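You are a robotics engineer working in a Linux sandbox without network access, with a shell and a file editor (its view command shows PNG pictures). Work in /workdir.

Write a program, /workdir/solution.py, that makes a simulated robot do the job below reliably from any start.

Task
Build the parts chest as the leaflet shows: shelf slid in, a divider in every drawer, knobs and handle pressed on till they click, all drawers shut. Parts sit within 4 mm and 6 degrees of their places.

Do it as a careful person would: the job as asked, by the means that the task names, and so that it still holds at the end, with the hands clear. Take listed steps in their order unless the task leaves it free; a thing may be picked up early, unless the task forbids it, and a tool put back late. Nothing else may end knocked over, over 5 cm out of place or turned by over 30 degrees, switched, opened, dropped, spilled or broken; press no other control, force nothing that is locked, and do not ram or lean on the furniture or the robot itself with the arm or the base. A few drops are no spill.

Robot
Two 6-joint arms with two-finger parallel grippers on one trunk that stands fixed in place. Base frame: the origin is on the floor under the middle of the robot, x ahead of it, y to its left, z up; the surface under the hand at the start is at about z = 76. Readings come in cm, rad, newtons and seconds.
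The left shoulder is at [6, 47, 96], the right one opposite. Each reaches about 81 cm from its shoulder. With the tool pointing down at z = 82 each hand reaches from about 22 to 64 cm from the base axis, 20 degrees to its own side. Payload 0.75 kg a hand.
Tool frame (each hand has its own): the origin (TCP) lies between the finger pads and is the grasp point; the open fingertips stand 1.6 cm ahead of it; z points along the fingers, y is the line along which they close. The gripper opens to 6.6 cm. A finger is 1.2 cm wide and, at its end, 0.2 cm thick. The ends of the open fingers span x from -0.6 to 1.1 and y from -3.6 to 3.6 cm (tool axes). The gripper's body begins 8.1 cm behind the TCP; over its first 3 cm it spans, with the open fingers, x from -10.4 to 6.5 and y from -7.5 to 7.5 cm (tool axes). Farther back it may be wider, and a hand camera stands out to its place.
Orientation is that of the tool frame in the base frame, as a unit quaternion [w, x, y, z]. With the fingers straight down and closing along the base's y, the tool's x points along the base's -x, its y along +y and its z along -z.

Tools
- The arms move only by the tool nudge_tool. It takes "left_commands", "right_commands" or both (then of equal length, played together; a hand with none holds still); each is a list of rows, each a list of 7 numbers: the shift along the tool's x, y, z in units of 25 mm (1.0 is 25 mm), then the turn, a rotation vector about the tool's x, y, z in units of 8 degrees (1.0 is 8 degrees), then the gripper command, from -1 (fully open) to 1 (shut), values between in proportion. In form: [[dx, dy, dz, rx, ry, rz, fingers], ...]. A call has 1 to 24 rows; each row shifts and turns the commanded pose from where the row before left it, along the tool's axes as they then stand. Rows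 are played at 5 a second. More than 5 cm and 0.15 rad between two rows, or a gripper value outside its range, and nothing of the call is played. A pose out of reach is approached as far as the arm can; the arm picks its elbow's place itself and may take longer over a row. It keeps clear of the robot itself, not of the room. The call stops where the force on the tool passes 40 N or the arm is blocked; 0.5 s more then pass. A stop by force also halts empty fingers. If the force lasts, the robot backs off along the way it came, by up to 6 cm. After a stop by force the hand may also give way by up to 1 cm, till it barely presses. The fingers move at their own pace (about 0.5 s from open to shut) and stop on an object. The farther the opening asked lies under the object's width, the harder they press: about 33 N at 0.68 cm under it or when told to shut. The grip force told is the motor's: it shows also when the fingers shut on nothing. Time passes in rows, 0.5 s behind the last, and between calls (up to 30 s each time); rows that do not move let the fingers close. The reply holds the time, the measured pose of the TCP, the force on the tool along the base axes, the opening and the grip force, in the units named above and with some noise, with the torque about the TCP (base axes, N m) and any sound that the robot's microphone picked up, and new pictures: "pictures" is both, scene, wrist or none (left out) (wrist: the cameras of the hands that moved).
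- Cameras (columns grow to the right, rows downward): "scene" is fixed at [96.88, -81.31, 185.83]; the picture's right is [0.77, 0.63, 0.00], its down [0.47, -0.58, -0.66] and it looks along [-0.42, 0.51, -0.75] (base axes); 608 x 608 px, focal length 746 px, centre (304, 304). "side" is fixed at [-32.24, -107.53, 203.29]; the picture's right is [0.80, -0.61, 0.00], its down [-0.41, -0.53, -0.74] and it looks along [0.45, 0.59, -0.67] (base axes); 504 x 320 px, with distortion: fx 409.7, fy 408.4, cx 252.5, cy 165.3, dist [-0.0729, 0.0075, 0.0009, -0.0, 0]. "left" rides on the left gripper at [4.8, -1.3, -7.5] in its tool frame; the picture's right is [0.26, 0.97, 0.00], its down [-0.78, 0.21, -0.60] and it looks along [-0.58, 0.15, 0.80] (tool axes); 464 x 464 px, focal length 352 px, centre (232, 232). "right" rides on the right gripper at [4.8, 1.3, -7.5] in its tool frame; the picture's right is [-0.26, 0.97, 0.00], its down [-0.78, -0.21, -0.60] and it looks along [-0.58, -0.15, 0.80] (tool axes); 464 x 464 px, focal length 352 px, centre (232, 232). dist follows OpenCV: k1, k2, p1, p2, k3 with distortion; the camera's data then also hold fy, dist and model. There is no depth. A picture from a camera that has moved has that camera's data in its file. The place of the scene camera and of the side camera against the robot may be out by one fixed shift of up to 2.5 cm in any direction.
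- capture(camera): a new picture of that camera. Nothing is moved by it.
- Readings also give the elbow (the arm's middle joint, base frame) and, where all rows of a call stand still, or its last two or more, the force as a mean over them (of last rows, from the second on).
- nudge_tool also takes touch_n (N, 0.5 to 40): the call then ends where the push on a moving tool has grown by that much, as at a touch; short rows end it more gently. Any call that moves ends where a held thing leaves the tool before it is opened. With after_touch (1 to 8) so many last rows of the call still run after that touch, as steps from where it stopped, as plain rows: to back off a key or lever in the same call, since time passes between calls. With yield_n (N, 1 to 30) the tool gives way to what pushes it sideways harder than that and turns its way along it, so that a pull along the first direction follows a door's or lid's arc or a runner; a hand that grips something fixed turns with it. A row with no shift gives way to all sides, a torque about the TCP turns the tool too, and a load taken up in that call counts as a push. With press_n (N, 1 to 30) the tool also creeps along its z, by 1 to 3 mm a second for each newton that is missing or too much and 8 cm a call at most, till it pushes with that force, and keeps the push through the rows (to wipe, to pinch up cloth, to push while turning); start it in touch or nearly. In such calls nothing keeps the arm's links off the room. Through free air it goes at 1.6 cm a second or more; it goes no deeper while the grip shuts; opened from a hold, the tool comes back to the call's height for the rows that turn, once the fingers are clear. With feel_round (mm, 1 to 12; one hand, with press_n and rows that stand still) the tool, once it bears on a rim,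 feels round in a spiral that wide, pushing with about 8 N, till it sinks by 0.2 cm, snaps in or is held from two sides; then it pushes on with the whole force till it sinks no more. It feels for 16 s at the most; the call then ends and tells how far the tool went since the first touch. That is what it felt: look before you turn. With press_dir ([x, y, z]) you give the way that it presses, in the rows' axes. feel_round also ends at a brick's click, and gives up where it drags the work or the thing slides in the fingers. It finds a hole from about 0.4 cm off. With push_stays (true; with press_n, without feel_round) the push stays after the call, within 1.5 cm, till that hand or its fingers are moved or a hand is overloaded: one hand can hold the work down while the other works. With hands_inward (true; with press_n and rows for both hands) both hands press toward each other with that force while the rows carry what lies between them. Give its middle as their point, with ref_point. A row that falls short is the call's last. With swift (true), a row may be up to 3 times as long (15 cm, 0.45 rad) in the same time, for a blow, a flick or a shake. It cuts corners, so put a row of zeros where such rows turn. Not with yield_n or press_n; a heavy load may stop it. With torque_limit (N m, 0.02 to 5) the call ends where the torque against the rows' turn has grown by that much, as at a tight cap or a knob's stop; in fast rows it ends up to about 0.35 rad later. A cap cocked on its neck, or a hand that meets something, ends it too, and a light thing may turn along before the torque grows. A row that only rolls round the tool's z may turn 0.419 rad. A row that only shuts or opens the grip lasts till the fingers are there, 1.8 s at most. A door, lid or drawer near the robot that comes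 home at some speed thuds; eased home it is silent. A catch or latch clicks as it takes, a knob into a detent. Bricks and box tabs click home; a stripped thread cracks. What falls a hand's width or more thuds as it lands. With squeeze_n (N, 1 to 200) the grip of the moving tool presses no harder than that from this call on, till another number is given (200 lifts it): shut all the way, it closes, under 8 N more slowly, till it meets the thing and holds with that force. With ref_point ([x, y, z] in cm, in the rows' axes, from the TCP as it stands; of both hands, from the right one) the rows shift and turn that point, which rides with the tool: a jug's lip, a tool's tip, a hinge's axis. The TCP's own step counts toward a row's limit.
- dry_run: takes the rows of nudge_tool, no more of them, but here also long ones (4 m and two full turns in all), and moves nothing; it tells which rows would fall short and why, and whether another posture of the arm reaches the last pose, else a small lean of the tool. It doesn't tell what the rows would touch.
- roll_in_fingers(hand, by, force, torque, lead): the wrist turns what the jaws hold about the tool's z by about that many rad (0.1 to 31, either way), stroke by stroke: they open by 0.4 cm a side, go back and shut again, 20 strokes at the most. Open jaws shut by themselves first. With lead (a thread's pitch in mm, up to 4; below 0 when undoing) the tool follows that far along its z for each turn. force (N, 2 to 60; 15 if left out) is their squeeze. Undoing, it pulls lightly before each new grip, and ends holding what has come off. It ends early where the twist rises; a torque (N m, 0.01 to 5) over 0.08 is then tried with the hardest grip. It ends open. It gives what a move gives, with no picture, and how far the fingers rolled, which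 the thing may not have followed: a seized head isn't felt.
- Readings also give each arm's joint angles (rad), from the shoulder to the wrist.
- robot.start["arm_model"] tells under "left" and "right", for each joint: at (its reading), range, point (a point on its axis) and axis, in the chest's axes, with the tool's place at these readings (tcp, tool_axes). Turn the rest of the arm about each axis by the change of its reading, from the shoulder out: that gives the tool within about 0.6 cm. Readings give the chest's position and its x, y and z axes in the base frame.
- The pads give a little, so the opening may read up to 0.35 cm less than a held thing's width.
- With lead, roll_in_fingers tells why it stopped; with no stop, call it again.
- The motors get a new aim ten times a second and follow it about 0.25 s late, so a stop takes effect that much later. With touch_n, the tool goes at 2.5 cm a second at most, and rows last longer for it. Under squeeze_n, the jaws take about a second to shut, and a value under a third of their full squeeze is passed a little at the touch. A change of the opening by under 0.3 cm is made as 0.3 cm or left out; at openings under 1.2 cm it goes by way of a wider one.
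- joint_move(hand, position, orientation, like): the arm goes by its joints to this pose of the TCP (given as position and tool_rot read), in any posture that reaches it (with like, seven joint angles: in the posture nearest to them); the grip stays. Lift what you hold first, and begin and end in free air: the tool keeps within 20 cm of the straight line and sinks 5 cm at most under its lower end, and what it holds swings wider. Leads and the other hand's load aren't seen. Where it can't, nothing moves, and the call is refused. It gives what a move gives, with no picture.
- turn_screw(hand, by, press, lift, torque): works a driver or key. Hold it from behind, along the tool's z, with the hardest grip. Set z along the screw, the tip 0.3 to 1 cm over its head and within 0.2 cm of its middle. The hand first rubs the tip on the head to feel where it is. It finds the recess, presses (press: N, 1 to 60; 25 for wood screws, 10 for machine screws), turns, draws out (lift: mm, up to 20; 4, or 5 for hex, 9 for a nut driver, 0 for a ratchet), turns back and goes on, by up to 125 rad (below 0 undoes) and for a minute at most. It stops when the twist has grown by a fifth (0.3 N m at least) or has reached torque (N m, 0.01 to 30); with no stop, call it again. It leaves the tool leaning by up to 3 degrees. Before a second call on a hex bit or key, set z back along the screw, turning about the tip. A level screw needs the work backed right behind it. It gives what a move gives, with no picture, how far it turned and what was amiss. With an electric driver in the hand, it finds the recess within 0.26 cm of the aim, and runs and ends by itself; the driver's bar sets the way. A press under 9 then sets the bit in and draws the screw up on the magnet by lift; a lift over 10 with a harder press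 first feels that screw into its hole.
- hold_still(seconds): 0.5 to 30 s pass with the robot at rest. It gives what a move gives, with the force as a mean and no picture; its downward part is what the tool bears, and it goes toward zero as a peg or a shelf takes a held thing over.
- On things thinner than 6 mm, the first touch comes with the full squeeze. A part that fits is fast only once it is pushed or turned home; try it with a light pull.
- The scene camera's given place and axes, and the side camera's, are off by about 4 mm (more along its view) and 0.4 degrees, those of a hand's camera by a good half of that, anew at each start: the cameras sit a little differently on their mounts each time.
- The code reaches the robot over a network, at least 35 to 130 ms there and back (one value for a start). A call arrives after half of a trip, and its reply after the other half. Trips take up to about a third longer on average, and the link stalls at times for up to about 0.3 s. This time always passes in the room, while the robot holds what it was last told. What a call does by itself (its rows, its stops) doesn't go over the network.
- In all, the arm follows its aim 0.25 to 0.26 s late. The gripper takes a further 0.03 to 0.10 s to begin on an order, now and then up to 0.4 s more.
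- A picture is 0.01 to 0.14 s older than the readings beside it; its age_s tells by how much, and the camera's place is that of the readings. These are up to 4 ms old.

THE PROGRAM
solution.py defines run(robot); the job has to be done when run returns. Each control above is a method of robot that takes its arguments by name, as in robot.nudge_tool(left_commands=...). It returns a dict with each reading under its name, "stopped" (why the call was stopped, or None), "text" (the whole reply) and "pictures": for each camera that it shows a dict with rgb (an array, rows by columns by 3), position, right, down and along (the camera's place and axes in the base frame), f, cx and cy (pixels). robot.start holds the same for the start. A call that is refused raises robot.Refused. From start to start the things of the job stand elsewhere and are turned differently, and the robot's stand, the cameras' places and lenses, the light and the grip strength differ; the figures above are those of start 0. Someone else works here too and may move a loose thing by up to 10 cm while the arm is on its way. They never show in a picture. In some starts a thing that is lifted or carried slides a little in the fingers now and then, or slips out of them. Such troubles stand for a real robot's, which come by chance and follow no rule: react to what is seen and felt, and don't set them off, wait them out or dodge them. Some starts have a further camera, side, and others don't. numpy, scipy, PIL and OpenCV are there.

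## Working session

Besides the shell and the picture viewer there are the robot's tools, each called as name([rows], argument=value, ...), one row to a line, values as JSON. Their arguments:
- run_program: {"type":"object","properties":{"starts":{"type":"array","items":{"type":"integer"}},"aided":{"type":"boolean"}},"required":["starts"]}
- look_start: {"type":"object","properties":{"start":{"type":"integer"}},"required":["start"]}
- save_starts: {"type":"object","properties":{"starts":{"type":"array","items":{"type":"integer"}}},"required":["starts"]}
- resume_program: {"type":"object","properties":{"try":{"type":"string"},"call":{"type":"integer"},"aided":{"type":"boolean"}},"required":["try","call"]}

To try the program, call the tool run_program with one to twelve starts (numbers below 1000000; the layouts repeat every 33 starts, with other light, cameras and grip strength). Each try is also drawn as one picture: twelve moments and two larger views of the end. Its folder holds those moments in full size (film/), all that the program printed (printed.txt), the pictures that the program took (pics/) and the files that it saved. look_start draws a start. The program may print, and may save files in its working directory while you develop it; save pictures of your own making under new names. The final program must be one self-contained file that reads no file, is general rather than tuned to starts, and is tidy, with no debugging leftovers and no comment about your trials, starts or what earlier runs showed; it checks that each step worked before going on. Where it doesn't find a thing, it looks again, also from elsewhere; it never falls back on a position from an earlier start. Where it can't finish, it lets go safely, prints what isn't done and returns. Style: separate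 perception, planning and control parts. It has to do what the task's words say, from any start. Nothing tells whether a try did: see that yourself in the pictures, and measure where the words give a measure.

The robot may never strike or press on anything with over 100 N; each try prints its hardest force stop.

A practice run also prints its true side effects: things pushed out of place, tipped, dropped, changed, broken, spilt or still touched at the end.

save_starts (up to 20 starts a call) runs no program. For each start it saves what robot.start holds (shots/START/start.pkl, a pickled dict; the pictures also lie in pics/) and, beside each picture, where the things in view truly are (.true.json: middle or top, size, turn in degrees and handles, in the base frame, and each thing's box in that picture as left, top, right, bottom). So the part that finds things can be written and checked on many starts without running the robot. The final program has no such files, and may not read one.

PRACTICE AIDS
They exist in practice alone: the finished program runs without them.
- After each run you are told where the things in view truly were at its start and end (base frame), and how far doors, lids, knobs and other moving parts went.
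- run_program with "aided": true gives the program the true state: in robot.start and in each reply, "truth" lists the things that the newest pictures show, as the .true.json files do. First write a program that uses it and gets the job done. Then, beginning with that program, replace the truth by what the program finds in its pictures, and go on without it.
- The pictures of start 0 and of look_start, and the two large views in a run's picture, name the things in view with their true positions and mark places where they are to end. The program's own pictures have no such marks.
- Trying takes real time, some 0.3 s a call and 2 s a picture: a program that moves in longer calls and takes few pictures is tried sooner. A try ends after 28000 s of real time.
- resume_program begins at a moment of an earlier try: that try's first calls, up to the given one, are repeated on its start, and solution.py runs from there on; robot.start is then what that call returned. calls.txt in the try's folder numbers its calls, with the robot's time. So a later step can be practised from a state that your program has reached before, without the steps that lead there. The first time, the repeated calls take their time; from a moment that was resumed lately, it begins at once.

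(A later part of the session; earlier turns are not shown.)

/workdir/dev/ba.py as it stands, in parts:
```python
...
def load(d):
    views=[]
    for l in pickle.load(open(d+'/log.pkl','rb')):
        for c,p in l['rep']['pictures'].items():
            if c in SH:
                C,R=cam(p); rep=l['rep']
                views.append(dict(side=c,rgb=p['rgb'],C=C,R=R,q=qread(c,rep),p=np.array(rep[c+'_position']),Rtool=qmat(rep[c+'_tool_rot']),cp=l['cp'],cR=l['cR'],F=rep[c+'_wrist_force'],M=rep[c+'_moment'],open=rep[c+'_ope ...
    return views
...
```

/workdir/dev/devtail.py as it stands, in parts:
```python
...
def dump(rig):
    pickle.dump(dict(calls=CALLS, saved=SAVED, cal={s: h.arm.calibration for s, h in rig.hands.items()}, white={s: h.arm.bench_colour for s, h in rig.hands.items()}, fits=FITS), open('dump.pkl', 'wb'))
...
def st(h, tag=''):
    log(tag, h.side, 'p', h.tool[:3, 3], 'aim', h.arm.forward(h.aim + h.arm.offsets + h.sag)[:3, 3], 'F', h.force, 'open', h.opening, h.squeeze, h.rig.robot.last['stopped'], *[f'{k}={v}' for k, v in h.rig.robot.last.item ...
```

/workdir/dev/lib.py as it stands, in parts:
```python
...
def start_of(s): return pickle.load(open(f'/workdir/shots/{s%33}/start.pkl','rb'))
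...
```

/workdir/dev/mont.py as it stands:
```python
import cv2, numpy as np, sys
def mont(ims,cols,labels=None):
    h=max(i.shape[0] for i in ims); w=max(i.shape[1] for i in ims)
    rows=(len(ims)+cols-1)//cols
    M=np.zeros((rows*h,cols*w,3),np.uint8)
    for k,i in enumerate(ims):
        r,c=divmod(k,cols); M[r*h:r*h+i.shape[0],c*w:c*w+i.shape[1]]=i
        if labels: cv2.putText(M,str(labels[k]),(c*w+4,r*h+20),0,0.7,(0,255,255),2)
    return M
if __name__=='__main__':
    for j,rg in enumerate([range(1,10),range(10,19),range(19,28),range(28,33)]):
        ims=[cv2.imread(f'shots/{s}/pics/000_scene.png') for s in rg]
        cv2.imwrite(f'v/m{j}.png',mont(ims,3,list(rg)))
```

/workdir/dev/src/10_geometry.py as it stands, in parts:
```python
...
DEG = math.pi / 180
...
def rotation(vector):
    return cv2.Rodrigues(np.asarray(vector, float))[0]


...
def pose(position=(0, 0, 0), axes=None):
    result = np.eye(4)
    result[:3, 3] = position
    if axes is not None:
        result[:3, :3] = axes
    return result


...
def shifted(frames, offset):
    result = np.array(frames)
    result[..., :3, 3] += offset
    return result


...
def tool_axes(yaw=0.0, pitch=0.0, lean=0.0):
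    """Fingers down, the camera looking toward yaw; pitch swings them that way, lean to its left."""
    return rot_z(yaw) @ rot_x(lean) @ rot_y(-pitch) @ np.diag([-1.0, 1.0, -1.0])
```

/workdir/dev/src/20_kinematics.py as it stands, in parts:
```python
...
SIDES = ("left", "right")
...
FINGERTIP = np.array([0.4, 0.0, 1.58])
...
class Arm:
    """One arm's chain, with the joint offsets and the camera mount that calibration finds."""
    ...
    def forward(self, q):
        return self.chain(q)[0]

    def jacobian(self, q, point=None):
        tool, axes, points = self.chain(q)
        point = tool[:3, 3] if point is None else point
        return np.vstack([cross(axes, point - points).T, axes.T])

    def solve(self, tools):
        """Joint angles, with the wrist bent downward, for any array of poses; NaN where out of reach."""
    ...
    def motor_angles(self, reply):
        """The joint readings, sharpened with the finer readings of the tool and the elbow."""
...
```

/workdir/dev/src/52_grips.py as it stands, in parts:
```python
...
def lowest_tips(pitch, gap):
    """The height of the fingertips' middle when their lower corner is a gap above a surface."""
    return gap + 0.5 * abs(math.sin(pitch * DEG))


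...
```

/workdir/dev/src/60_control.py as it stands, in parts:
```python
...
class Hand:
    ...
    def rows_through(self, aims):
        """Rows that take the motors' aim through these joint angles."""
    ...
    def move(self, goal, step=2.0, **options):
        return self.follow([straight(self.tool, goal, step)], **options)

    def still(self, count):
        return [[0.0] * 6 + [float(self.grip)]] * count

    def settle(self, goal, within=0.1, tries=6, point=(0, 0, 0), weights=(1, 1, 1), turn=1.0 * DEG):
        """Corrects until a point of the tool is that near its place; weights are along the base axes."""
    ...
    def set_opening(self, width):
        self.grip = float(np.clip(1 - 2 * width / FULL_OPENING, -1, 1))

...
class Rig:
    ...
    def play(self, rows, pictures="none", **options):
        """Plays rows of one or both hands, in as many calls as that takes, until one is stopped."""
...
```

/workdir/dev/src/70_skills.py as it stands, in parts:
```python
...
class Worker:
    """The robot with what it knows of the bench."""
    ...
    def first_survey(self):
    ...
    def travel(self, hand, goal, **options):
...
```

```bash
cd /workdir/dev; cat devtail.py e4.py lib.py fv.py t_plan.py build.py; ls /workdir /workdir/runs | head -60; df -h /workdir | tail -1
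```

```text
import pickle, time
np.set_printoptions(precision=2, suppress=True, linewidth=200)
CALLS = []
class Spy:
    """logs all calls (without pixels, which the run folder keeps)"""
    def __init__(s, robot): s.r = robot; s.start = robot.start; s.Refused = robot.Refused; s.last = robot.start
    def __getattr__(s, name):
        f = getattr(s.r, name)
        def call(**kw):
            rep = f(**kw); s.last = rep
            CALLS.append((name, kw, {k: v for k, v in rep.items() if k != 'pictures'}))
            return rep
        return call
LOGF = open('log.txt', 'w', buffering=1)
def log(*a): print(f'[{len(CALLS)}]', *a, file=LOGF)
SAVED = {}
def keep(tag, views):
    for v in (views if isinstance(views, list) else [views]):
        SAVED.setdefault(tag, []).append(dict(png=cv2.imencode('.png', v.rgb)[1], side=v.arm.side if v.arm else None, motors=v.motors, opening=v.opening, camera=v.camera, f=v.focal, call=len(CALLS)))
FITS = []
def shot(tag, view, placed=()):
    keep(tag, view); FITS.append((tag, len(SAVED[tag]) - 1, [(s.name, f.copy()) for s, f in placed]))
def desc(F): return np.r_[F[:3, 3], yaw_of(F) / DEG, np.degrees(np.arccos(np.clip(F[2, 2], -1, 1)))]
def dd(A, B):
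    d = difference(np.eye(4), inverse(A) @ B); return np.r_[d[:3], d[3:] / DEG].round(2)
def dump(rig):
    pickle.dump(dict(calls=CALLS, saved=SAVED, cal={s: h.arm.calibration for s, h in rig.hands.items()}, white={s: h.arm.bench_colour for s, h in rig.hands.items()}, fits=FITS), open('dump.pkl', 'wb'))
def truth(rig, name):
    return [t for t in rig.robot.last.get('truth', []) if name in t['name']]
def run(robot):
    rig = Rig(Spy(robot))
    try: experiment(rig)
    except Exception:
        import traceback; log(traceback.format_exc()); print(traceback.format_exc()[-600:])
    finally: dump(rig)
def usecal(rig, name):
    for s, c in pickle.load(open('/workdir/dev/' + name, 'rb')).items(): rig.hands[s].arm.set_calibration(c)
def st(h, tag=''):
    log(tag, h.side, 'p', h.tool[:3, 3], 'aim', h.arm.forward(h.aim + h.arm.offsets + h.sag)[:3, 3], 'F', h.force, 'open', h.opening, h.squeeze, h.rig.robot.last['stopped'], *[f'{k}={v}' for k, v in h.rig.robot.last.items() if 'allow' not in k and k.split('_')[0] not in ('left', 'right', 'clock', 'text', 'pictures', 'stopped', 'chest position', 'chest axes', 'truth')])
def experiment(rig):
    w = Worker(rig); w.first_survey(); W = w.world
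    L, R = w.left, w.right
    def shuttle(thing, grips, resting, n=1):
        for _ in range(n):
            relief = W.relief(thing)
            spots, tight = free_spots(W, relief, thing, resting)
            here = thing.frame[:3, 3].copy()
            def worth(frames):
                d = np.linalg.norm(frames[:, :2, 3] - here[:2], axis=1)
                return np.where(d > 12, 0.0, np.inf)
            try: arm, grip, spot = plan_move(w.arms, relief, thing, grips, spots, tight, worth)
            except Failure as e: log(e); return
            hand = rig.hands[arm.side]; w.park(w.other(hand))
            log('MOVE', thing.shape.name, arm.side, grip.tips, grip.yaw, grip.pitch, grip.lean, desc(spot))
            try:
                w.take(hand, thing, grip); w.put(hand, spot, grip.opening)
            except Failure as e:
                log('FAIL', e); st(hand); shot('f', hand.look()); w.let_go(hand, 6.6); return
    for t in W.all(DRAWER)[:3]: shuttle(t, DRAWER_GRIPS, np.eye(4), 2)
    for t in W.all(KNOB)[:2]: shuttle(t, KNOB_GRIPS, pose(Z * KNOB_RADIUS), 2)
    shuttle(W.all(SHELF)[0], SHELF_GRIPS, np.eye(4), 1)
    shuttle(W.all(CASE)[0], CASE_GRIPS, np.eye(4), 1)
    w.park(L); w.park(R)
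import os
os.environ.setdefault('OPENBLAS_NUM_THREADS','1')
import glob,pickle,time,sys,json
for _f in sorted(glob.glob('/workdir/dev/src/*.py')): exec(compile(open(_f).read(),_f,'exec'))
from mont import mont
np.set_printoptions(precision=2,suppress=True,linewidth=200)
def start_of(s): return pickle.load(open(f'/workdir/shots/{s%33}/start.pkl','rb'))
def log_views(d,arms):
    V=[]
    for l in pickle.load(open(d+'/log.pkl','rb')):
        c=l['side']; rep=l['rep']
        if c in rep['pictures']: V.append(View(rep['pictures'][c],arms[c],arms[c].motor_angles(rep),rep[c+'_opening']))
    return V
def load_run(d):
    D=pickle.load(open(d+'/dump.pkl','rb')); s=int(d.rstrip('/').split('start')[-1])
    arms={k:Arm(k,start_of(s)) for k in SIDES}
    for k in arms: arms[k].set_calibration(D['cal'][k])
    V={}
    for tag,L in D['saved'].items():
        V[tag]=[]
        for e in L:
            rgb=cv2.imdecode(e['png'],1); pic=dict(rgb=rgb,f=e['f'],cx=rgb.shape[1]/2,cy=rgb.shape[0]/2)
            if e['side']: v=View(pic,arms[e['side']],e['motors'],e['opening'])
            else:
                C=e['camera']; v=View(dict(pic,right=C[:3,0],down=C[:3,1],along=C[:3,2],position=C[:3,3]))
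            v.call=e['call']; V[tag].append(v)
    for k,a in arms.items():
        if 'white' in D: a.bench_colour=D['white'][k]
        elif 'tour' in V: a.bench_colour=bench_colour([v for v in V['tour'] if v.arm is a])
    return D,arms,V
def bgr(v,scale=1,gamma=1):
    im=(255*(v.rgb[...,::-1]/255.)**gamma).astype(np.uint8)
    return cv2.resize(im,None,fx=scale,fy=scale,interpolation=cv2.INTER_CUBIC) if scale!=1 else im.copy()
def flip(im): return cv2.rotate(im,cv2.ROTATE_180)
def rect(v,o,u,w,ur,wr,ppc=60,gamma=1,grid=True,gain=1):
    """picture of the plane o+a*u+b*w; a to the right, b upward"""
    o,u,w=map(lambda a:np.array(a,float),(o,u,w))
    a=np.arange(ur[0],ur[1],1/ppc); b=np.arange(wr[1],wr[0],-1/ppc)
    P=o+a[None,:,None]*u+b[:,None,None]*w
    px,_=v.project(P)
    im=cv2.remap(np.clip(bgr(v,1,gamma)*float(gain),0,255).astype(np.uint8),px[...,0].astype(np.float32),px[...,1].astype(np.float32),cv2.INTER_CUBIC)
    if grid:
        for x in np.arange(np.ceil(ur[0]),ur[1]):
            for y in np.arange(np.ceil(wr[0]),wr[1]):
                c=(int(round((x-ur[0])*ppc)),int(round((wr[1]-y)*ppc)))
                cv2.drawMarker(im,c,(255,255,0) if x and y else (0,0,255),cv2.MARKER_CROSS,7,1)
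    return im
def draw(v,placed,scale=2,gamma=.8,im=None,mask=False,others=()):
    im=bgr(v,scale,gamma) if im is None else im
    if mask:
        for c in cv2.findContours(cv2.resize(v.clear,None,fx=scale,fy=scale,interpolation=0),cv2.RETR_LIST,cv2.CHAIN_APPROX_SIMPLE)[0]: cv2.polylines(im,[c],True,(255,0,255),1)
    for sh,F in placed:
        P,S=seen_pieces(sh,F,v,Solids([(sh,F)]*sh.opaque+list(others)))
        for a,b in zip(v.project(P-S*.3)[0],v.project(P+S*.3)[0]):
            cv2.line(im,tuple(((a+.5)*scale*16-8).astype(int).tolist()),tuple(((b+.5)*scale*16-8).astype(int).tolist()),(0,255,255),1,cv2.LINE_AA,4)
    return im
def desc(F): return np.r_[F[:3,3],yaw_of(F)/DEG,np.degrees(np.arccos(np.clip(F[2,2],-1,1)))]
def crop(v,p,half=8,size=280,placed=(),gamma=.9,others=()):
    """crop around 3D point p, about +-half cm"""
    c,d=v.project(np.array(p,float)); r=half*v.focal/d; k=size/(2*r)
    M=np.array([[k,0,size/2-k*c[0]],[0,k,size/2-k*c[1]]])
    im=cv2.warpAffine(bgr(v,1,gamma),M,(size,size),flags=cv2.INTER_CUBIC)
    for sh,F in placed:
        P,S=seen_pieces(sh,F,v,Solids([(sh,F)]*sh.opaque+list(others)))
        for a,b in zip(v.project(P-S*.25)[0],v.project(P+S*.25)[0]):
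            cv2.line(im,tuple(((a*k+M[:,2])*16).astype(int).tolist()),tuple(((b*k+M[:,2])*16).astype(int).tolist()),(0,255,255),1,cv2.LINE_AA,4)
    return flip(im)
SHAPES={s.name:s for s in list(globals().values()) if isinstance(s,Shape)}
def things_of(d): return [(SHAPES[n],F) for n,F in pickle.load(open(d+'/things.pkl','rb'))]
from lib import *
# fv.py run cols size idx...   (shots with overlays)
D,arms,V=load_run(glob.glob('/workdir/runs/'+sys.argv[1]+'*')[0])
F=D['fits']; sel=sys.argv[4:]
idx=[]
for a in sel:
    if a[0].isalpha(): idx+=[i for i,f in enumerate(F) if f[0]==a or any(n==a for n,_ in f[2])]
    else: idx+=list(eval('np.r_['+a+']'))
ims=[];lab=[]
for i in (idx if sel else range(len(F))):
    if i>=len(F): continue
    tag,k,pl=F[i]; v=V[tag][k]
    ims.append(flip(draw(v,[(SHAPES[n],f) for n,f in pl],float(sys.argv[3])/464))); lab.append(f'{i}{tag} c{v.call}')
cv2.imwrite('/workdir/v/a.png',mont(ims,int(sys.argv[2]),lab))
from lib import *
def world_of(d,redo=False):
    f=d+'/world.pkl'
    if redo or not os.path.exists(f):
        D,arms,V=load_run(d); T,e,c=find_things(V['tour'])
        pickle.dump(([(s.name,F) for s,F in T],e,c,{k:a.calibration for k,a in arms.items()}),open(f,'wb'))
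    T,e,c,cal=pickle.load(open(f,'rb'))
    arms={k:Arm(k,start_of(int(d.split('start')[-1]))) for k in SIDES}
    for k in arms: arms[k].set_calibration(cal[k])
    return World([Thing(SHAPES[n],F) for n,F in T],e,c),arms
def rimg(w,extra=(),k=.62):
    R=Relief(w.placed()+list(extra),w.clutter)
    im=cv2.applyColorMap(np.clip(np.sqrt(R.heights)*60,0,255).astype(np.uint8),cv2.COLORMAP_JET); im[:,:int((w.edge-26)/.2)]=0
    for sh,F in w.placed()+list(extra):
        if sh in (DRAWER,CASE): cv2.circle(im,tuple(int(c) for c in R.cells(apply(F,(-4.3,0,0)))),3,(255,255,255),-1)
    return cv2.resize(np.ascontiguousarray(im.transpose(1,0,2)[::-1,::-1][20:-30,80:-50]),None,fx=k,fy=k,interpolation=cv2.INTER_AREA)
if __name__=='__main__':
    ims=[]
    for s in range(12):
        w,arms=world_of(f'/workdir/runs/008_start{s}',True); ims.append(rimg(w))
        out=[round(w.edge,1)]
        for sh,G in ((CASE,CASE_GRIPS),(SHELF,SHELF_GRIPS),(DRAWER,DRAWER_GRIPS),(KNOB,KNOB_GRIPS)):
            out.append(sh.name[:2])
            for t in w.all(sh):
                R=w.relief(t); c=[grip_costs(a,R,t.frame[None],G).min() for a in arms.values()]
                out.append('LR'[np.argmin(c)]+f'{min(c):.0f}')
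        print(s,*out)
    cv2.imwrite('../v/a.png',mont(ims,4,range(12)))
import glob,sys
def source():
    return '\n\n'.join(open(f).read() for f in sorted(glob.glob('/workdir/dev/src/*.py')))
if __name__=='__main__':
    s=source()
    for t in sys.argv[1:]: s+='\n\n'+open('/workdir/dev/'+t).read()
    open('/workdir/solution.py','w').write(s)
    compile(s,'solution.py','exec')
/workdir:
dev
pics
runs
shots
solution.py
start0
v

/workdir/runs:
003_start0
004_start0
004_start31
004_start4
004_start9
005_start0
005_start4
006_start31
007_start31
008_start0
008_start1
008_start10
008_start11
008_start2
008_start3
008_start4
008_start5
008_start6
008_start7
008_start8
008_start9
009_start0
009_start12
009_start13
009_start14
/dev/vda        252G  2.6G   79G   4% /
```

View /workdir/start0/pics/000_scene.png

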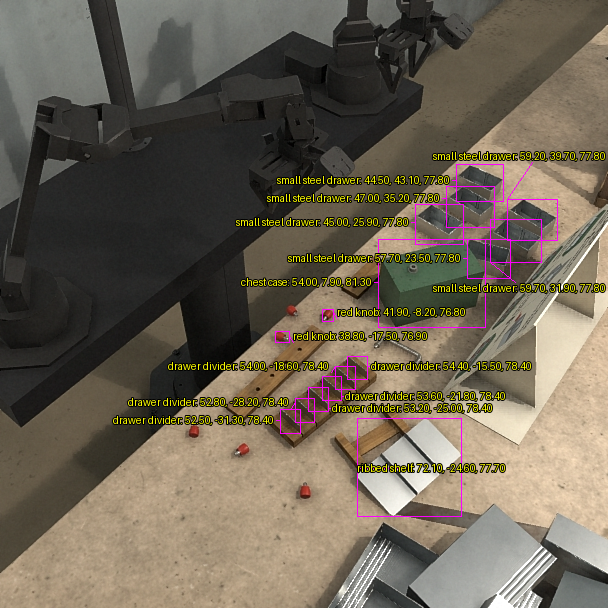

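```bash
cd /workdir/dev; python3 t_plan.py; python3 - <<'E'
import json
for t in json.load(open('/workdir/shots/0/pics/'+[f for f in __import__('os').listdir('/workdir/shots/0/pics') if 'scene.true' in f][0])):
    print({k:v for k,v in t.items() if k!='box'})
E
```

```text
0 34.6 ca L2 sh R4 dr L0 L1 L3 L1 L0 L1 kn R0 R0 R0 R0 R0 R1
1 34.9 ca R1 sh R0 dr L3 R2 L0 L0 L6 L1 kn R3 R1 R0 R0 R0 R3
2 34.9 ca R3 sh R9 dr L0 L0 L1 L0 Linf L0 kn R1 Linf R0 Linf R0 R3
3 35.2 ca L3 sh R1 dr L1 L1 L2 L0 L1 L0 kn R0 L2 R3 R0 R3 Linf
4 34.6 ca L2 sh R2 dr L0 L2 L1 L0 L0 L0 kn R2 R3 R0 R3 R0 R0
5 34.6 ca R2 sh R2 dr L0 L6 L1 L0 L1 L1 kn Linf R1 Linf R2 R1 Linf
6 34.9 ca R2 sh R0 dr L0 L6 L0 L0 Linf L0 kn R0 R4 R2 R0 R2 R0
7 34.2 ca R2 sh R0 dr L0 L0 L0 L5 L0 L0 kn R4 Linf R1 R3 R0 R2
8 34.6 ca R3 sh R9 dr L3 L0 L1 L1 L0 L4 kn R0 R0 R0 Linf R1 R1
9 34.6 ca R0 sh R0 dr L2 Linf L2 L1 L0 L0 kn R1 R0 R0 R6 Linf R0
10 34.2 ca L2 sh R1 dr L1 L0 L0 L0 L1 L1 kn R0 R0 Linf R1 L1 R0
11 35.2 ca R2 sh R1 dr L2 L5 L0 L0 L0 L1 kn R5 R1 L1 R0 R0 LinfTraceback (most recent call last):
  File "<stdin>", line 3, in <module>
AttributeError: 'str' object has no attribute 'items'
```

View /workdir/v/a.png

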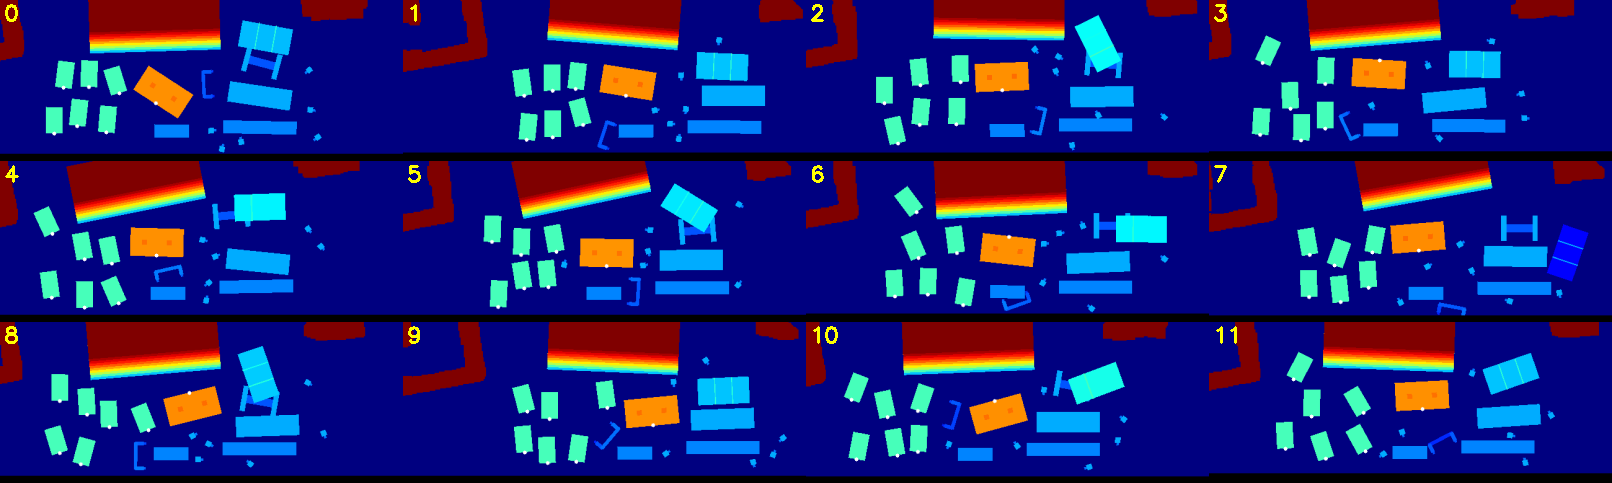

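```bash
cd /workdir/dev; cat > t_k.py <<'E'
from lib import *
for run in ('009_start0','009_start13','009_start14'):
    D=pickle.load(open(f'/workdir/runs/{run}/dump.pkl','rb')); s=int(run.split('start')[-1]); S=start_of(s)
    for side in SIDES:
        a=Arm(side,S); aim=a.forward(a.motor_angles(S)); E=[];T=[]
        for name,kw,rep in D['calls']:
            for r in kw.get(side+'_commands',[]) or []:
                r=np.array(r); aim=aim@pose(r[:3]*2.5,rotation(r[3:6]*8*DEG))
            q=a.motor_angles(rep)
            if rep['stopped']: aim=a.forward(q); continue
            W=np.r_[rep[side+'_wrist_force'],np.array(rep[side+'_moment'])*100]
            E.append(a.solve(aim)-q); T.append(a.jacobian(q).T@W/100)
        E=np.array(E);T=np.array(T); out=[]
        for j in range(6):
            A=np.c_[E[:,j],np.ones(len(E))]; c=np.linalg.lstsq(A,T[:,j],rcond=None)[0]
            out.append(f'{c[0]:.0f}/{c[1]:.2f}/{np.std(A@c-T[:,j]):.2f}({np.std(T[:,j]):.2f})')
        print(run,side,len(E),*out)
print(D['calls'][40][2]['text']); print(D['calls'][40][2].keys())
E
python3 t_k.py
```

```text
009_start0 left 161 -16/-0.07/0.22(0.25) -35/-0.10/0.96(1.06) -40/0.01/1.24(1.32) -1/0.03/0.12(0.12) -12/-0.14/0.92(0.93) -6/-0.02/0.04(0.05)
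009_start0 right 161 -9/0.02/0.33(0.34) -45/0.10/0.74(0.86) -46/-0.30/1.39(1.44) -5/-0.10/0.14(0.14) -54/0.12/0.90(0.97) -6/0.06/0.06(0.07)
009_start13 left 161 -8/-0.09/0.26(0.26) -70/-0.14/0.72(0.98) -49/0.03/1.01(1.06) -5/-0.01/0.16(0.16) -37/-0.14/0.72(0.74) -5/-0.07/0.05(0.06)
009_start13 right 161 -10/-0.02/0.26(0.27) -42/0.04/0.85(0.93) -101/-0.09/1.11(1.28) -1/-0.03/0.12(0.12) -3/-0.06/0.89(0.89) -5/0.02/0.04(0.05)
009_start14 left 176 -18/0.02/0.29(0.30) -48/-0.25/1.24(1.38) -67/0.22/1.48(1.65) -1/-0.00/0.14(0.14) -31/-0.04/1.04(1.08) -3/-0.02/0.06(0.06)
009_start14 right 176 -7/0.02/0.32(0.32) -29/0.08/0.75(0.81) -47/-0.44/1.10(1.17) 2/0.03/0.15(0.15) -41/-0.03/0.83(0.85) -4/0.06/0.04(0.05)
clock: 111.8
left_position: [56.08, 31.73, 81.26]
left_tool_rot: [0.16, 0.483, 0.856, -0.085]
left_wrist_force: [-9.6, 2.2, 1.8]
left_moment: [-0.03, -0.07, -0.01]
left_opening: 6.2
left_gripper_force: 0.1
left_joint angles: [0.197, 0.625, 0.0, 1.546, 0.386, 0.749, -1.086]
left_elbow: [27.89, 42.59, 116.88]
right_position: [29.84, -38.89, 104.39]
right_tool_rot: [0.009, -0.147, 0.989, -0.022]
right_wrist_force: [2.7, 0.9, 0.9]
right_moment: [-0.03, 0.05, -0.06]
right_opening: 6.6
right_gripper_force: 0.0
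right_joint angles: [0.365, -0.358, 0.0, 1.99, -0.047, 1.503, 0.073]
right_elbow: [1.4, -48.79, 126.2]
left joints allow a turn about the tool's z of: [1.92, -4.014]
chest position: [-0.01, -0.01, 96.01]
chest axes: [[1.0, 0.0, 0.0], [0.0, 1.0, 0.0], [0.0, 0.0, 1.0]]
dict_keys(['stopped', 'text', 'clock', 'left_position', 'left_tool_rot', 'left_wrist_force', 'left_moment', 'left_opening', 'left_gripper_force', 'left_joint angles', 'left_elbow', 'right_position', 'right_tool_rot', 'right_wrist_force', 'right_moment', 'right_opening', 'right_gripper_force', 'right_joint angles', 'right_elbow', "left joints allow a turn about the tool's z of", 'chest position', 'chest axes'])
```

```bash
cd /workdir/dev; cat > t_k.py <<'E'
from lib import *
for run in ('009_start0','009_start13','009_start14','007_start31'):
    D=pickle.load(open(f'/workdir/runs/{run}/dump.pkl','rb')); s=int(run.split('start')[-1]); S=start_of(s)
    for side in SIDES:
        a=Arm(side,S); aim=a.forward(a.motor_angles(S)); A=[];B=[];M=[];MB=[]
        for name,kw,rep in D['calls']:
            for r in kw.get(side+'_commands',[]) or []:
                r=np.array(r); aim=aim@pose(r[:3]*2.5,rotation(r[3:6]*8*DEG))
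            q=a.motor_angles(rep)
            if rep['stopped']:
                aim=a.forward(q)
                if 'touch' in rep['stopped']: break
                continue
            if not kw.get(side+'_commands'): continue
            e=a.solve(aim)-q; J=a.jacobian(q); J[:3]/=100; Ji=np.linalg.inv(J.T)
            A.append(np.c_[Ji[:3]*e,Ji[:3]]); B.append(rep[side+'_wrist_force']); M.append(np.c_[Ji[3:]*e,Ji[3:]]); MB.append(rep[side+'_moment'])
        if len(A)<12: continue
        A=np.vstack(A);B=np.concatenate(B); M=np.vstack(M); MB=np.concatenate(MB)
        c=np.linalg.lstsq(A,B,rcond=None)[0]
        print(run,side,len(B)//3,c[:6].round(0),np.std(A@c-B).round(2),np.std(B).round(2),np.std(MB).round(3), np.abs(B).max())
E
python3 t_k.py; grep -n "put left\|put right" ../runs/009_start13/log.txt | cut -c1-150 | head -12
```

```text
009_start0 left 95 [-32. -55. -40.  12. 121.  -5.] 2.98 3.99 0.077 15.7
009_start0 right 86 [-19. -86. -75.  60. 132. -14.] 2.62 4.19 0.076 13.6
009_start13 left 96 [-22. -77. -21. -38.  79.   2.] 2.53 3.37 0.076 10.9
009_start13 right 85 [-21. -86. -60. -60. 122.  -1.] 2.58 3.92 0.069 11.4
009_start14 left 124 [-15. -72. -39.  64.  59. -10.] 3.36 4.62 0.09 16.6
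009_start14 right 72 [-18. -77. -51. -14. 116.   1.] 2.75 4.31 0.069 13.9
007_start31 left 31 [ -58. -138.  -56.   21.  163.   -4.] 3.4 5.72 0.087 14.3
007_start31 right 61 [  -3. -118.  -69.  -44.  -11.  -15.] 2.55 4.2 0.084 19.9
9:[34] put left p [50.13 31.85 79.16] aim [49.9  32.2  78.49] F [ 1.4 -0.2  6.1] open 5.08 28.2 None left joints allow a turn about the tool's z of=[3
17:[44] put left p [49.89 44.26 79.09] aim [49.7  44.45 78.51] F [-2.4  0.   3.9] open 5.08 28.0 None left joints allow a turn about the tool's z of=[
25:[54] put left p [47.74 24.6  79.09] aim [47.57 24.37 78.65] F [0.1 0.6 2.5] open 5.08 28.1 None left joints allow a turn about the tool's z of=[1.2
33:[65] put left p [49.94 33.91 79.14] aim [49.6  33.83 78.49] F [-1.3  0.9  6.1] open 5.08 28.2 None left joints allow a turn about the tool's z of=[
41:[79] put left p [43.24 21.82 78.98] aim [43.37 22.04 78.52] F [-4.7  2.7  3.3] open 5.08 27.9 None left joints allow a turn about the tool's z of=[
49:[94] put left p [39.58 34.15 79.01] aim [39.48 34.46 78.56] F [-2.1 -0.2  4.1] open 5.08 27.3 None left joints allow a turn about the tool's z of=[
57:[106] put right p [ 37.63 -26.91  77.88] aim [ 37.24 -26.92  77.39] F [-0.7 -0.9  4.1] open 1.52 28.2 None right joints allow a turn about the tool
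65:[118] put right p [ 46.98 -17.67  77.91] aim [ 46.64 -17.69  77.26] F [-1.  -1.3  5.1] open 1.55 27.9 None right joints allow a turn about the tool
73:[131] put right p [ 37.96 -24.69  78.07] aim [ 38.06 -24.89  77.68] F [-2.1 -0.3  4.1] open 1.55 27.8 None right joints allow a turn about the tool
81:[144] put right p [ 37.04 -35.92  77.75] aim [ 36.91 -36.2   77.35] F [-3.   0.2  6.1] open 1.55 27.9 None right joints allow a turn about the tool
90:[158] put right p [ 54.17 -61.98  87.66] aim [ 54.02 -61.79  86.96] F [-1.9 -0.1  1.2] open 1.36 27.8 None right joints allow a turn about the tool
```

```bash
cd /workdir/dev; cat > t_k.py <<'E'
from lib import *
for run in ('009_start0','009_start13','009_start14'):
    D=pickle.load(open(f'/workdir/runs/{run}/dump.pkl','rb')); s=int(run.split('start')[-1]); S=start_of(s)
    for side in SIDES:
        a=Arm(side,S); aim=a.forward(a.motor_angles(S)); R=[]; q=a.motor_angles(S); d=np.zeros(6)
        for name,kw,rep in D['calls']:
            for r in kw.get(side+'_commands',[]) or []:
                r=np.array(r); aim=aim@pose(r[:3]*2.5,rotation(r[3:6]*8*DEG))
            q0=q; q=a.motor_angles(rep); d=np.where(abs(q-q0)>.002,np.sign(q-q0),d)
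            if rep['stopped']: aim=a.forward(q); continue
            if not kw.get(side+'_commands'): continue
            e=a.solve(aim)-q; J=a.jacobian(q); J[:3]/=100
            R.append((e,d,J,np.r_[rep[side+'_wrist_force'],rep[side+'_moment']]))
        for lam in (0,.1,.3,1):
          A=[];B=[]
          for e,d,J,W in R:
            Wt=np.diag([1,1,1,lam,lam,lam]); Ji=(Wt@np.linalg.pinv(J.T@Wt))[:3]
            A.append(np.c_[Ji*e,Ji]); B.append(W[:3])
          A=np.vstack(A);B=np.concatenate(B); c=np.linalg.lstsq(A,B,rcond=None)[0]
          if lam in (0,.1): print(run,side,lam,c[:6].round(0),np.std(A@c-B).round(2),np.std(B).round(2))
        if run[-1]=='0':
          for e,d,J,W in R[30:42]: print((e*1000).round(0),d,(J.T@W).round(2),W[:3])
E
python3 t_k.py
```

```text
009_start0 left 0 [ -52. -149. -266.    4. -293.   -0.] 2.43 3.99
009_start0 left 0.1 [-32. -55. -40.  12. 121.  -5.] 2.98 3.99
[  5. -34.  29.   7. -26.  -9.] [-1.  1. -1.  1.  1.  1.] [-0.57  0.42  1.07 -0.15  0.86  0.04] [-4.8  1.1  0.5]
[  2. -34.  14.   7. -13.  -3.] [-1. -1. -1.  1.  1. -1.] [ 0.22  2.37  1.25  0.12 -0.02  0.05] [-0.4  0.7 -4.2]
[  4.  -3.  21.  -1. -10.   1.] [-1. -1.  1. -1. -1.  1.] [-0.32 -0.89 -0.39 -0.12  0.12 -0.03] [-0.5 -0.5  2. ]
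[ 4.  2. 12. -1. -4. -0.] [ 1.  1.  1. -1. -1.  1.] [-0.3  -0.42 -0.02 -0.13  0.11 -0.07] [-1.1 -0.1  1. ]
[-6.  5.  9. -4. -6. -3.] [ 1.  1.  1. -1. -1.  1.] [ 0.05 -1.    0.99  0.17  1.19  0.12] [-4.2  3.6  4. ]
[-4. -4. 10.  2. -8. -3.] [ 1.  1.  1. -1. -1.  1.] [-0.01 -0.3   0.57  0.04  0.62 -0.  ] [-2.   1.5  1.7]
[ -2. -29.   7.   4.  -9.  -7.] [ 1. -1. -1.  1.  1.  1.] [ 0.32  1.64  0.76  0.1  -0.14  0.02] [ 0.6  0.4 -3.5]
[ -3.  -1.  12.  -0. -11.  -3.] [-1. -1. -1.  1.  1. -1.] [0.14 0.74 2.07 0.03 1.23 0.04] [-5.1  4.3  0.1]
[ -2.   1.  15.  -5. -19.   5.] [-1.  1. -1.  1. -1.  1.] [ 0.11 -0.42  0.61  0.06  0.72 -0.04] [-2.3  1.9  1.9]
[ -2.   2.  16.   2. -10.   0.] [-1.  1. -1. -1. -1.  1.] [ 0.23 -1.21 -0.96  0.05 -0.18 -0.08] [ 1.3 -0.6  2.2]
[-2.  3. 12.  2. -1. -7.] [-1.  1.  1.  1. -1.  1.] [ 0.22 -1.81 -1.34  0.03 -0.23  0.02] [ 1.6 -0.6  3.3]
[-1.  4. 15. -6. -9. -1.] [-1.  1.  1.  1. -1. -1.] [ 0.27 -1.55 -1.11  0.18 -0.18  0.1 ] [ 1.5 -0.2  2.8]
009_start0 right 0 [ -41. -121. -242.  -12. -263.    0.] 2.75 4.19
009_start0 right 0.1 [-19. -86. -75.  60. 132. -14.] 2.62 4.19
[-4.  8.  9. -4. -1.  5.] [-1. -1.  1. -1.  1. -1.] [ 0.29 -1.07 -0.94  0.27 -0.18  0.03] [0.6 1.5 2.1]
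[-5.  8.  5. -9.  4.  0.] [-1.  1.  1. -1. -1. -1.] [ 0.   -0.62 -0.1   0.22  0.11  0.13] [-0.8 -0.1  1.7]
[-2. 10. -3. -9.  4.  2.] [-1.  1.  1.  1. -1. -1.] [ 0.18 -0.05  1.3   0.01  0.93  0.04] [-3.5 -2.   2.2]
[-2.  6. -3. -8. -2.  3.] [-1.  1.  1.  1.  1. -1.] [ 0.48  0.35  2.56 -0.03  1.48  0.03] [-6.8 -3.5  2.5]
[ -4. -14. -11. -11.   5.  14.] [-1. -1. -1. -1.  1.  1.] [-0.06  1.79  1.48 -0.3   0.11 -0.06] [-1.6 -1.5 -4.1]
[-3. 10. -6. -8.  1. 17.] [ 1. -1.  1. -1. -1.  1.] [ 0.24  0.09  2.08 -0.03  1.18 -0.16] [-5.2 -3.8  2. ]
[-6.  8. -8. -3.  5.  9.] [-1.  1. -1.  1.  1.  1.] [ 0.33  0.73  2.51  0.01  1.26 -0.13] [-5.6 -3.7  0.5]
[ -6.   7.   3. -10.   1.  17.] [-1.  1. -1.  1. -1.  1.] [-0.07 -0.26  0.55 -0.17  0.48 -0.13] [-1.3 -1.6  1.7]
[ -6.   2.   5. -11.  -1.  15.] [-1.  1. -1. -1.  1.  1.] [-0.   -0.38 -0.08 -0.03  0.03 -0.05] [-0.3 -0.4  1. ]
[-3. 11. 10. -9. -6.  9.] [-1.  1.  1.  1. -1.  1.] [ 0.3  -1.28 -1.01 -0.05 -0.17 -0.1 ] [0.6 1.1 2.9]
[-2. 12.  6. -6.  3.  0.] [-1.  1.  1. -1. -1. -1.] [ 0.05 -1.03 -1.05  0.16 -0.24  0.13] [1.1 1.4 2.1]
[ 4.  9.  6. -9.  3.  5.] [-1.  1.  1.  1.  1. -1.] [-0.35 -0.32  0.33 -0.08  0.26  0.04] [-0.8 -1.6  1.4]
009_start13 left 0 [ -55. -125. -151.  -33. -215.   -0.] 2.29 3.37
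009_start13 left 0.1 [-22. -77. -21. -38.  79.   2.] 2.53 3.37
009_start13 right 0 [ -57. -135. -228.   -8. -254.    0.] 2.77 3.92
009_start13 right 0.1 [-21. -86. -60. -60. 122.  -1.] 2.58 3.92
009_start14 left 0 [ -32. -111. -233.  -19. -258.    0.] 2.42 4.62
009_start14 left 0.1 [-15. -72. -39.  64.  59. -10.] 3.36 4.62
009_start14 right 0 [ -77. -121. -182.  -44. -233.   -0.] 2.71 4.31
009_start14 right 0.1 [-18. -77. -51. -14. 116.   1.] 2.75 4.31
```

```bash
cd /workdir/dev; cat > e5.py <<'E'
def experiment(rig):
    w = Worker(rig); w.first_survey(); R = w.right
    R.set_opening(0); data = []
    def rec(tag):
        r = rig.robot.last
        data.append((tag, R.aim.copy(), R.motors.copy(), np.r_[r['right_wrist_force'], r['right_moment']], R.arm.offsets.copy())); st(R, tag)
    for (x, y), (yaw, pitch) in (((46, -56), (0, 0)), ((60, -56), (40, 30))):
        goal = pose((x, y, 76.0), tool_axes(yaw * DEG, pitch * DEG)) @ pose(-FINGERTIP)
        goal = shifted(goal, Z * lowest_tips(pitch, 0))
        w.travel(R, shifted(goal, Z * 3)); R.move(shifted(goal, Z * .3)); R.settle(shifted(goal, Z * .3)); rec('free')
        base = R.arm.forward(R.aim + R.arm.offsets)
        for off in [(0, 0, -.6), (0, 0, -1.0), (0, 0, -1.5), (0, 0, -1.9), (.3, 0, -1.9), (-.3, 0, -1.9), (0, 0, -1.9), (0, .5, -1.9), (0, -.5, -1.9), (0, 0, -1.9), (0, 0, -1.), (0, 0, 0)]:
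            rig.play({R: R.rows_through([R.arm.solve(shifted(base, off)) - R.arm.offsets]) + R.still(3)}); rec(str(off))
        R.move(shifted(goal, Z * 4))
    pickle.dump(data, open('k.pkl', 'wb'))
E
python3 build.py devtail.py e5.py
```

```text
(no output)
```

run_program(starts=[0])

```text
start 0: the program ran to its end; ended at 134 s after 56 calls; force stops 0; side effects: none; picture: runs/010_start0/film.png
truly, at the start (base frame, cm): chest case middle [54.0, 7.9, 81.3], turned -122.0 degrees; ribbed shelf middle [72.1, -24.6, 77.7], turned 81.0 degrees; small steel drawer middle [44.5, 43.1, 77.8], turned -90.0 degrees; drawer divider middle [54.4, -15.5, 78.4], turned -97.0 degrees; small steel drawer middle [47.0, 35.2, 77.8], turned -96.0 degrees; drawer divider middle [54.0, -18.6, 78.4], turned -97.0 degrees; small steel drawer middle [45.0, 25.9, 77.8], turned -94.0 degrees; drawer divider middle [53.6, -21.8, 78.4], turned -97.0 degrees; small steel drawer middle [59.2, 39.7, 77.8], turned -97.0 degrees; drawer divider middle [53.2, -25.0, 78.4], turned -97.0 degrees; small steel drawer middle [59.7, 31.9, 77.8], turned -91.0 degrees; drawer divider middle [52.8, -28.2, 78.4], turned -97.0 degrees; small steel drawer middle [57.7, 23.5, 77.8], turned -71.0 degrees; drawer divider middle [52.5, -31.3, 78.4], turned -97.0 degrees; red knob middle [41.9, -8.2, 76.8], turned 175.0 degrees; red knob middle [38.8, -17.5, 76.9], turned -167.0 degrees
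truly, at the end (base frame, cm): chest case middle [54.0, 7.9, 81.3], turned -122.0 degrees; ribbed shelf middle [72.1, -24.6, 77.7], turned 81.0 degrees; small steel drawer middle [44.5, 43.1, 77.8], turned -90.0 degrees; drawer divider middle [54.4, -15.5, 78.4], turned -97.0 degrees; small steel drawer middle [47.0, 35.2, 77.8], turned -96.0 degrees; drawer divider middle [54.0, -18.6, 78.4], turned -97.0 degrees; small steel drawer middle [45.0, 25.9, 77.8], turned -94.0 degrees; drawer divider middle [53.6, -21.8, 78.4], turned -97.0 degrees; small steel drawer middle [59.2, 39.7, 77.8], turned -97.0 degrees; drawer divider middle [53.2, -25.0, 78.4], turned -97.0 degrees; small steel drawer middle [59.7, 31.9, 77.8], turned -91.0 degrees; drawer divider middle [52.8, -28.2, 78.4], turned -97.0 degrees; small steel drawer middle [57.7, 23.5, 77.8], turned -71.0 degrees; drawer divider middle [52.5, -31.3, 78.4], turned -97.0 degrees; red knob middle [41.9, -8.2, 76.8], turned 175.0 degrees; red knob middle [38.8, -17.5, 76.9], turned -167.0 degrees
```

```bash
cd /workdir/dev; python3 - <<'E'
from lib import *
d=pickle.load(open('../runs/010_start0/k.pkl','rb')); a=Arm('right',start_of(0))
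for tag,aim,q,W,off in d:
    J=a.jacobian(q); J[:3]/=100
    print(f'{tag:16}',((aim-q)*1000).round(0),(J.T@W).round(1),W[:3],a.forward(q+off)[:3,3])
E
```

```text
free             [ -9. -28.  -5. -29.  -2.  16.] [ 0.6  1.3  0.2  0.2 -0.3  0. ] [ 1.8  1.2 -3.8] [ 46.35 -55.97  77.81]
(0, 0, -0.6)     [ -9. -15.  -3. -28.  -5.  17.] [ 0.2  0.6  1.   0.1  0.5 -0. ] [-2.   0.7 -0.3] [ 46.6  -56.04  77.81]
(0, 0, -1.0)     [ -9.  -6.  -2. -29.  -5.  17.] [-0.1 -0.4  0.6 -0.   0.6 -0. ] [-2.6  0.3  2.3] [ 46.78 -56.1   77.78]
(0, 0, -1.5)     [ -8.   1.  -1. -28. -12.  18.] [ 0.1 -2.5  0.6  0.   1.2 -0. ] [-5.8  1.4  8.8] [ 46.82 -56.13  77.62]
(0, 0, -1.9)     [ -8.  10.   0. -29. -21.  18.] [ 0.3 -4.6 -0.2  0.1  1.5 -0.1] [-6.2  1.9 14.4] [ 46.82 -56.14  77.6 ]
(0.3, 0, -1.9)   [ -6.  14.  -8. -28. -20.  18.] [ 0.1 -4.2  2.2  0.   2.7 -0. ] [-13.2   2.8  15.9] [ 46.84 -56.15  77.57]
(-0.3, 0, -1.9)  [-10.   4.  12. -28. -24.  15.] [ 0.5 -5.  -2.1  0.1  0.5 -0. ] [-0.5  1.4 13.3] [ 46.83 -56.15  77.58]
(0, 0, -1.9)     [ -8.  10.  -2. -28. -18.  17.] [-0.1 -4.3  1.2 -0.   2.1 -0. ] [-10.4   1.9  14.9] [ 46.83 -56.15  77.58]
(0, 0.5, -1.9)   [  3.   8.   3. -27. -20.  18.] [-0.5 -5.7 -1.3 -0.3  1.2 -0.1] [-4.8 -0.4 16.4] [ 46.83 -56.14  77.59]
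(0, -0.5, -1.9)  [-15.  13.  -7. -40. -15.  15.] [ 0.6 -4.9  0.5  0.4  2.   0.2] [-8.7  3.7 16.3] [ 46.83 -56.18  77.58]
(0, 0, -1.9)     [ -6.  11.  -2. -34. -18.  20.] [-0.1 -5.4 -0.8 -0.1  1.4 -0. ] [-5.3  0.8 16.1] [ 46.83 -56.16  77.59]
(0, 0, -1.0)     [ -6.  -9.  -3. -34.   3.  19.] [ 0.5 -0.9 -0.6  0.2 -0.1  0. ] [0.5 1.2 2. ] [ 46.8  -56.13  77.64]
(0, 0, 0)        [ -6. -25.  -6. -34.   2.  20.] [ 0.5  1.7  0.3  0.2 -0.4  0. ] [ 1.7  0.9 -4.8] [ 46.42 -56.04  77.91]
free             [ -6. -27.  -5. -30.  -6.  16.] [-0.1  1.3  1.1 -0.3  0.2 -0.1] [-1.9  0.1 -2. ] [ 59.68 -56.29  78.1 ]
(0, 0, -0.6)     [ -6. -16.  -4. -24. -11.   5.] [ 0.3  0.5  1.1 -0.1  0.6  0. ] [-2.9  1.   0.2] [ 59.79 -56.34  78.12]
(0, 0, -1.0)     [ -5.  -8.  -3. -27. -10.   5.] [ 0.6 -0.6  0.4  0.1  0.6  0. ] [-2.4  1.5  2.2] [ 59.96 -56.44  78.16]
(0, 0, -1.5)     [ -5.  -4.  -4. -28.  -8.   6.] [ 0.4 -1.7 -0.1  0.2  0.6  0. ] [-3.1  1.3  4.4] [ 60.07 -56.46  77.91]
(0, 0, -1.9)     [ -4.   3.  -4. -28. -12.   7.] [-0.1 -4.  -1.   0.3  0.7  0.1] [-4.1  0.3  9.1] [ 60.12 -56.47  77.88]
(0.3, 0, -1.9)   [ -2.   8. -14. -28. -14.  16.] [-0.2 -3.6  2.3 -0.3  2.4  0. ] [-16.5   2.2  12.1] [ 60.13 -56.47  77.86]
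(-0.3, 0, -1.9)  [ -5.  -3.   5. -35. -10.  10.] [-0.6 -4.9 -3.5  0.7 -0.6  0.1] [ 3.4 -1.7  8.2] [ 60.12 -56.48  77.88]
(0, 0, -1.9)     [ -4.   6. -10. -36.  -5.  20.] [ 0.7 -2.5  1.5  0.   1.8  0. ] [-10.5   3.    8.2] [ 60.1  -56.48  77.88]
(0, 0.5, -1.9)   [  5.   0.   0. -31. -13.  17.] [-0.9 -3.7 -1.   0.   0.5 -0. ] [-4.  -1.3  8.4] [ 60.13 -56.47  77.87]
(0, -0.5, -1.9)  [-13.   8. -15. -36.  -2.   9.] [ 0.7 -3.3  1.   0.2  1.6  0.2] [-10.2   3.2   9.7] [ 60.11 -56.48  77.87]
(0, 0, -1.9)     [ -4.   3.  -5. -33. -10.  13.] [-0.1 -3.5 -0.3  0.2  0.9  0.1] [-5.9  0.8  8.7] [ 60.14 -56.47  77.87]
(0, 0, -1.0)     [ -4. -15.  -4. -39.   2.  23.] [ 0.3 -0.7 -1.1  0.3 -0.5 -0. ] [2.8 0.1 0.2] [ 60.1  -56.48  77.9 ]
(0, 0, 0)        [ -4. -31.  -4. -30.  -1.  23.] [-0.9  1.4 -0.6 -0.2 -1.  -0.1] [ 4.4 -2.3 -4.6] [ 59.71 -56.42  77.95]
```

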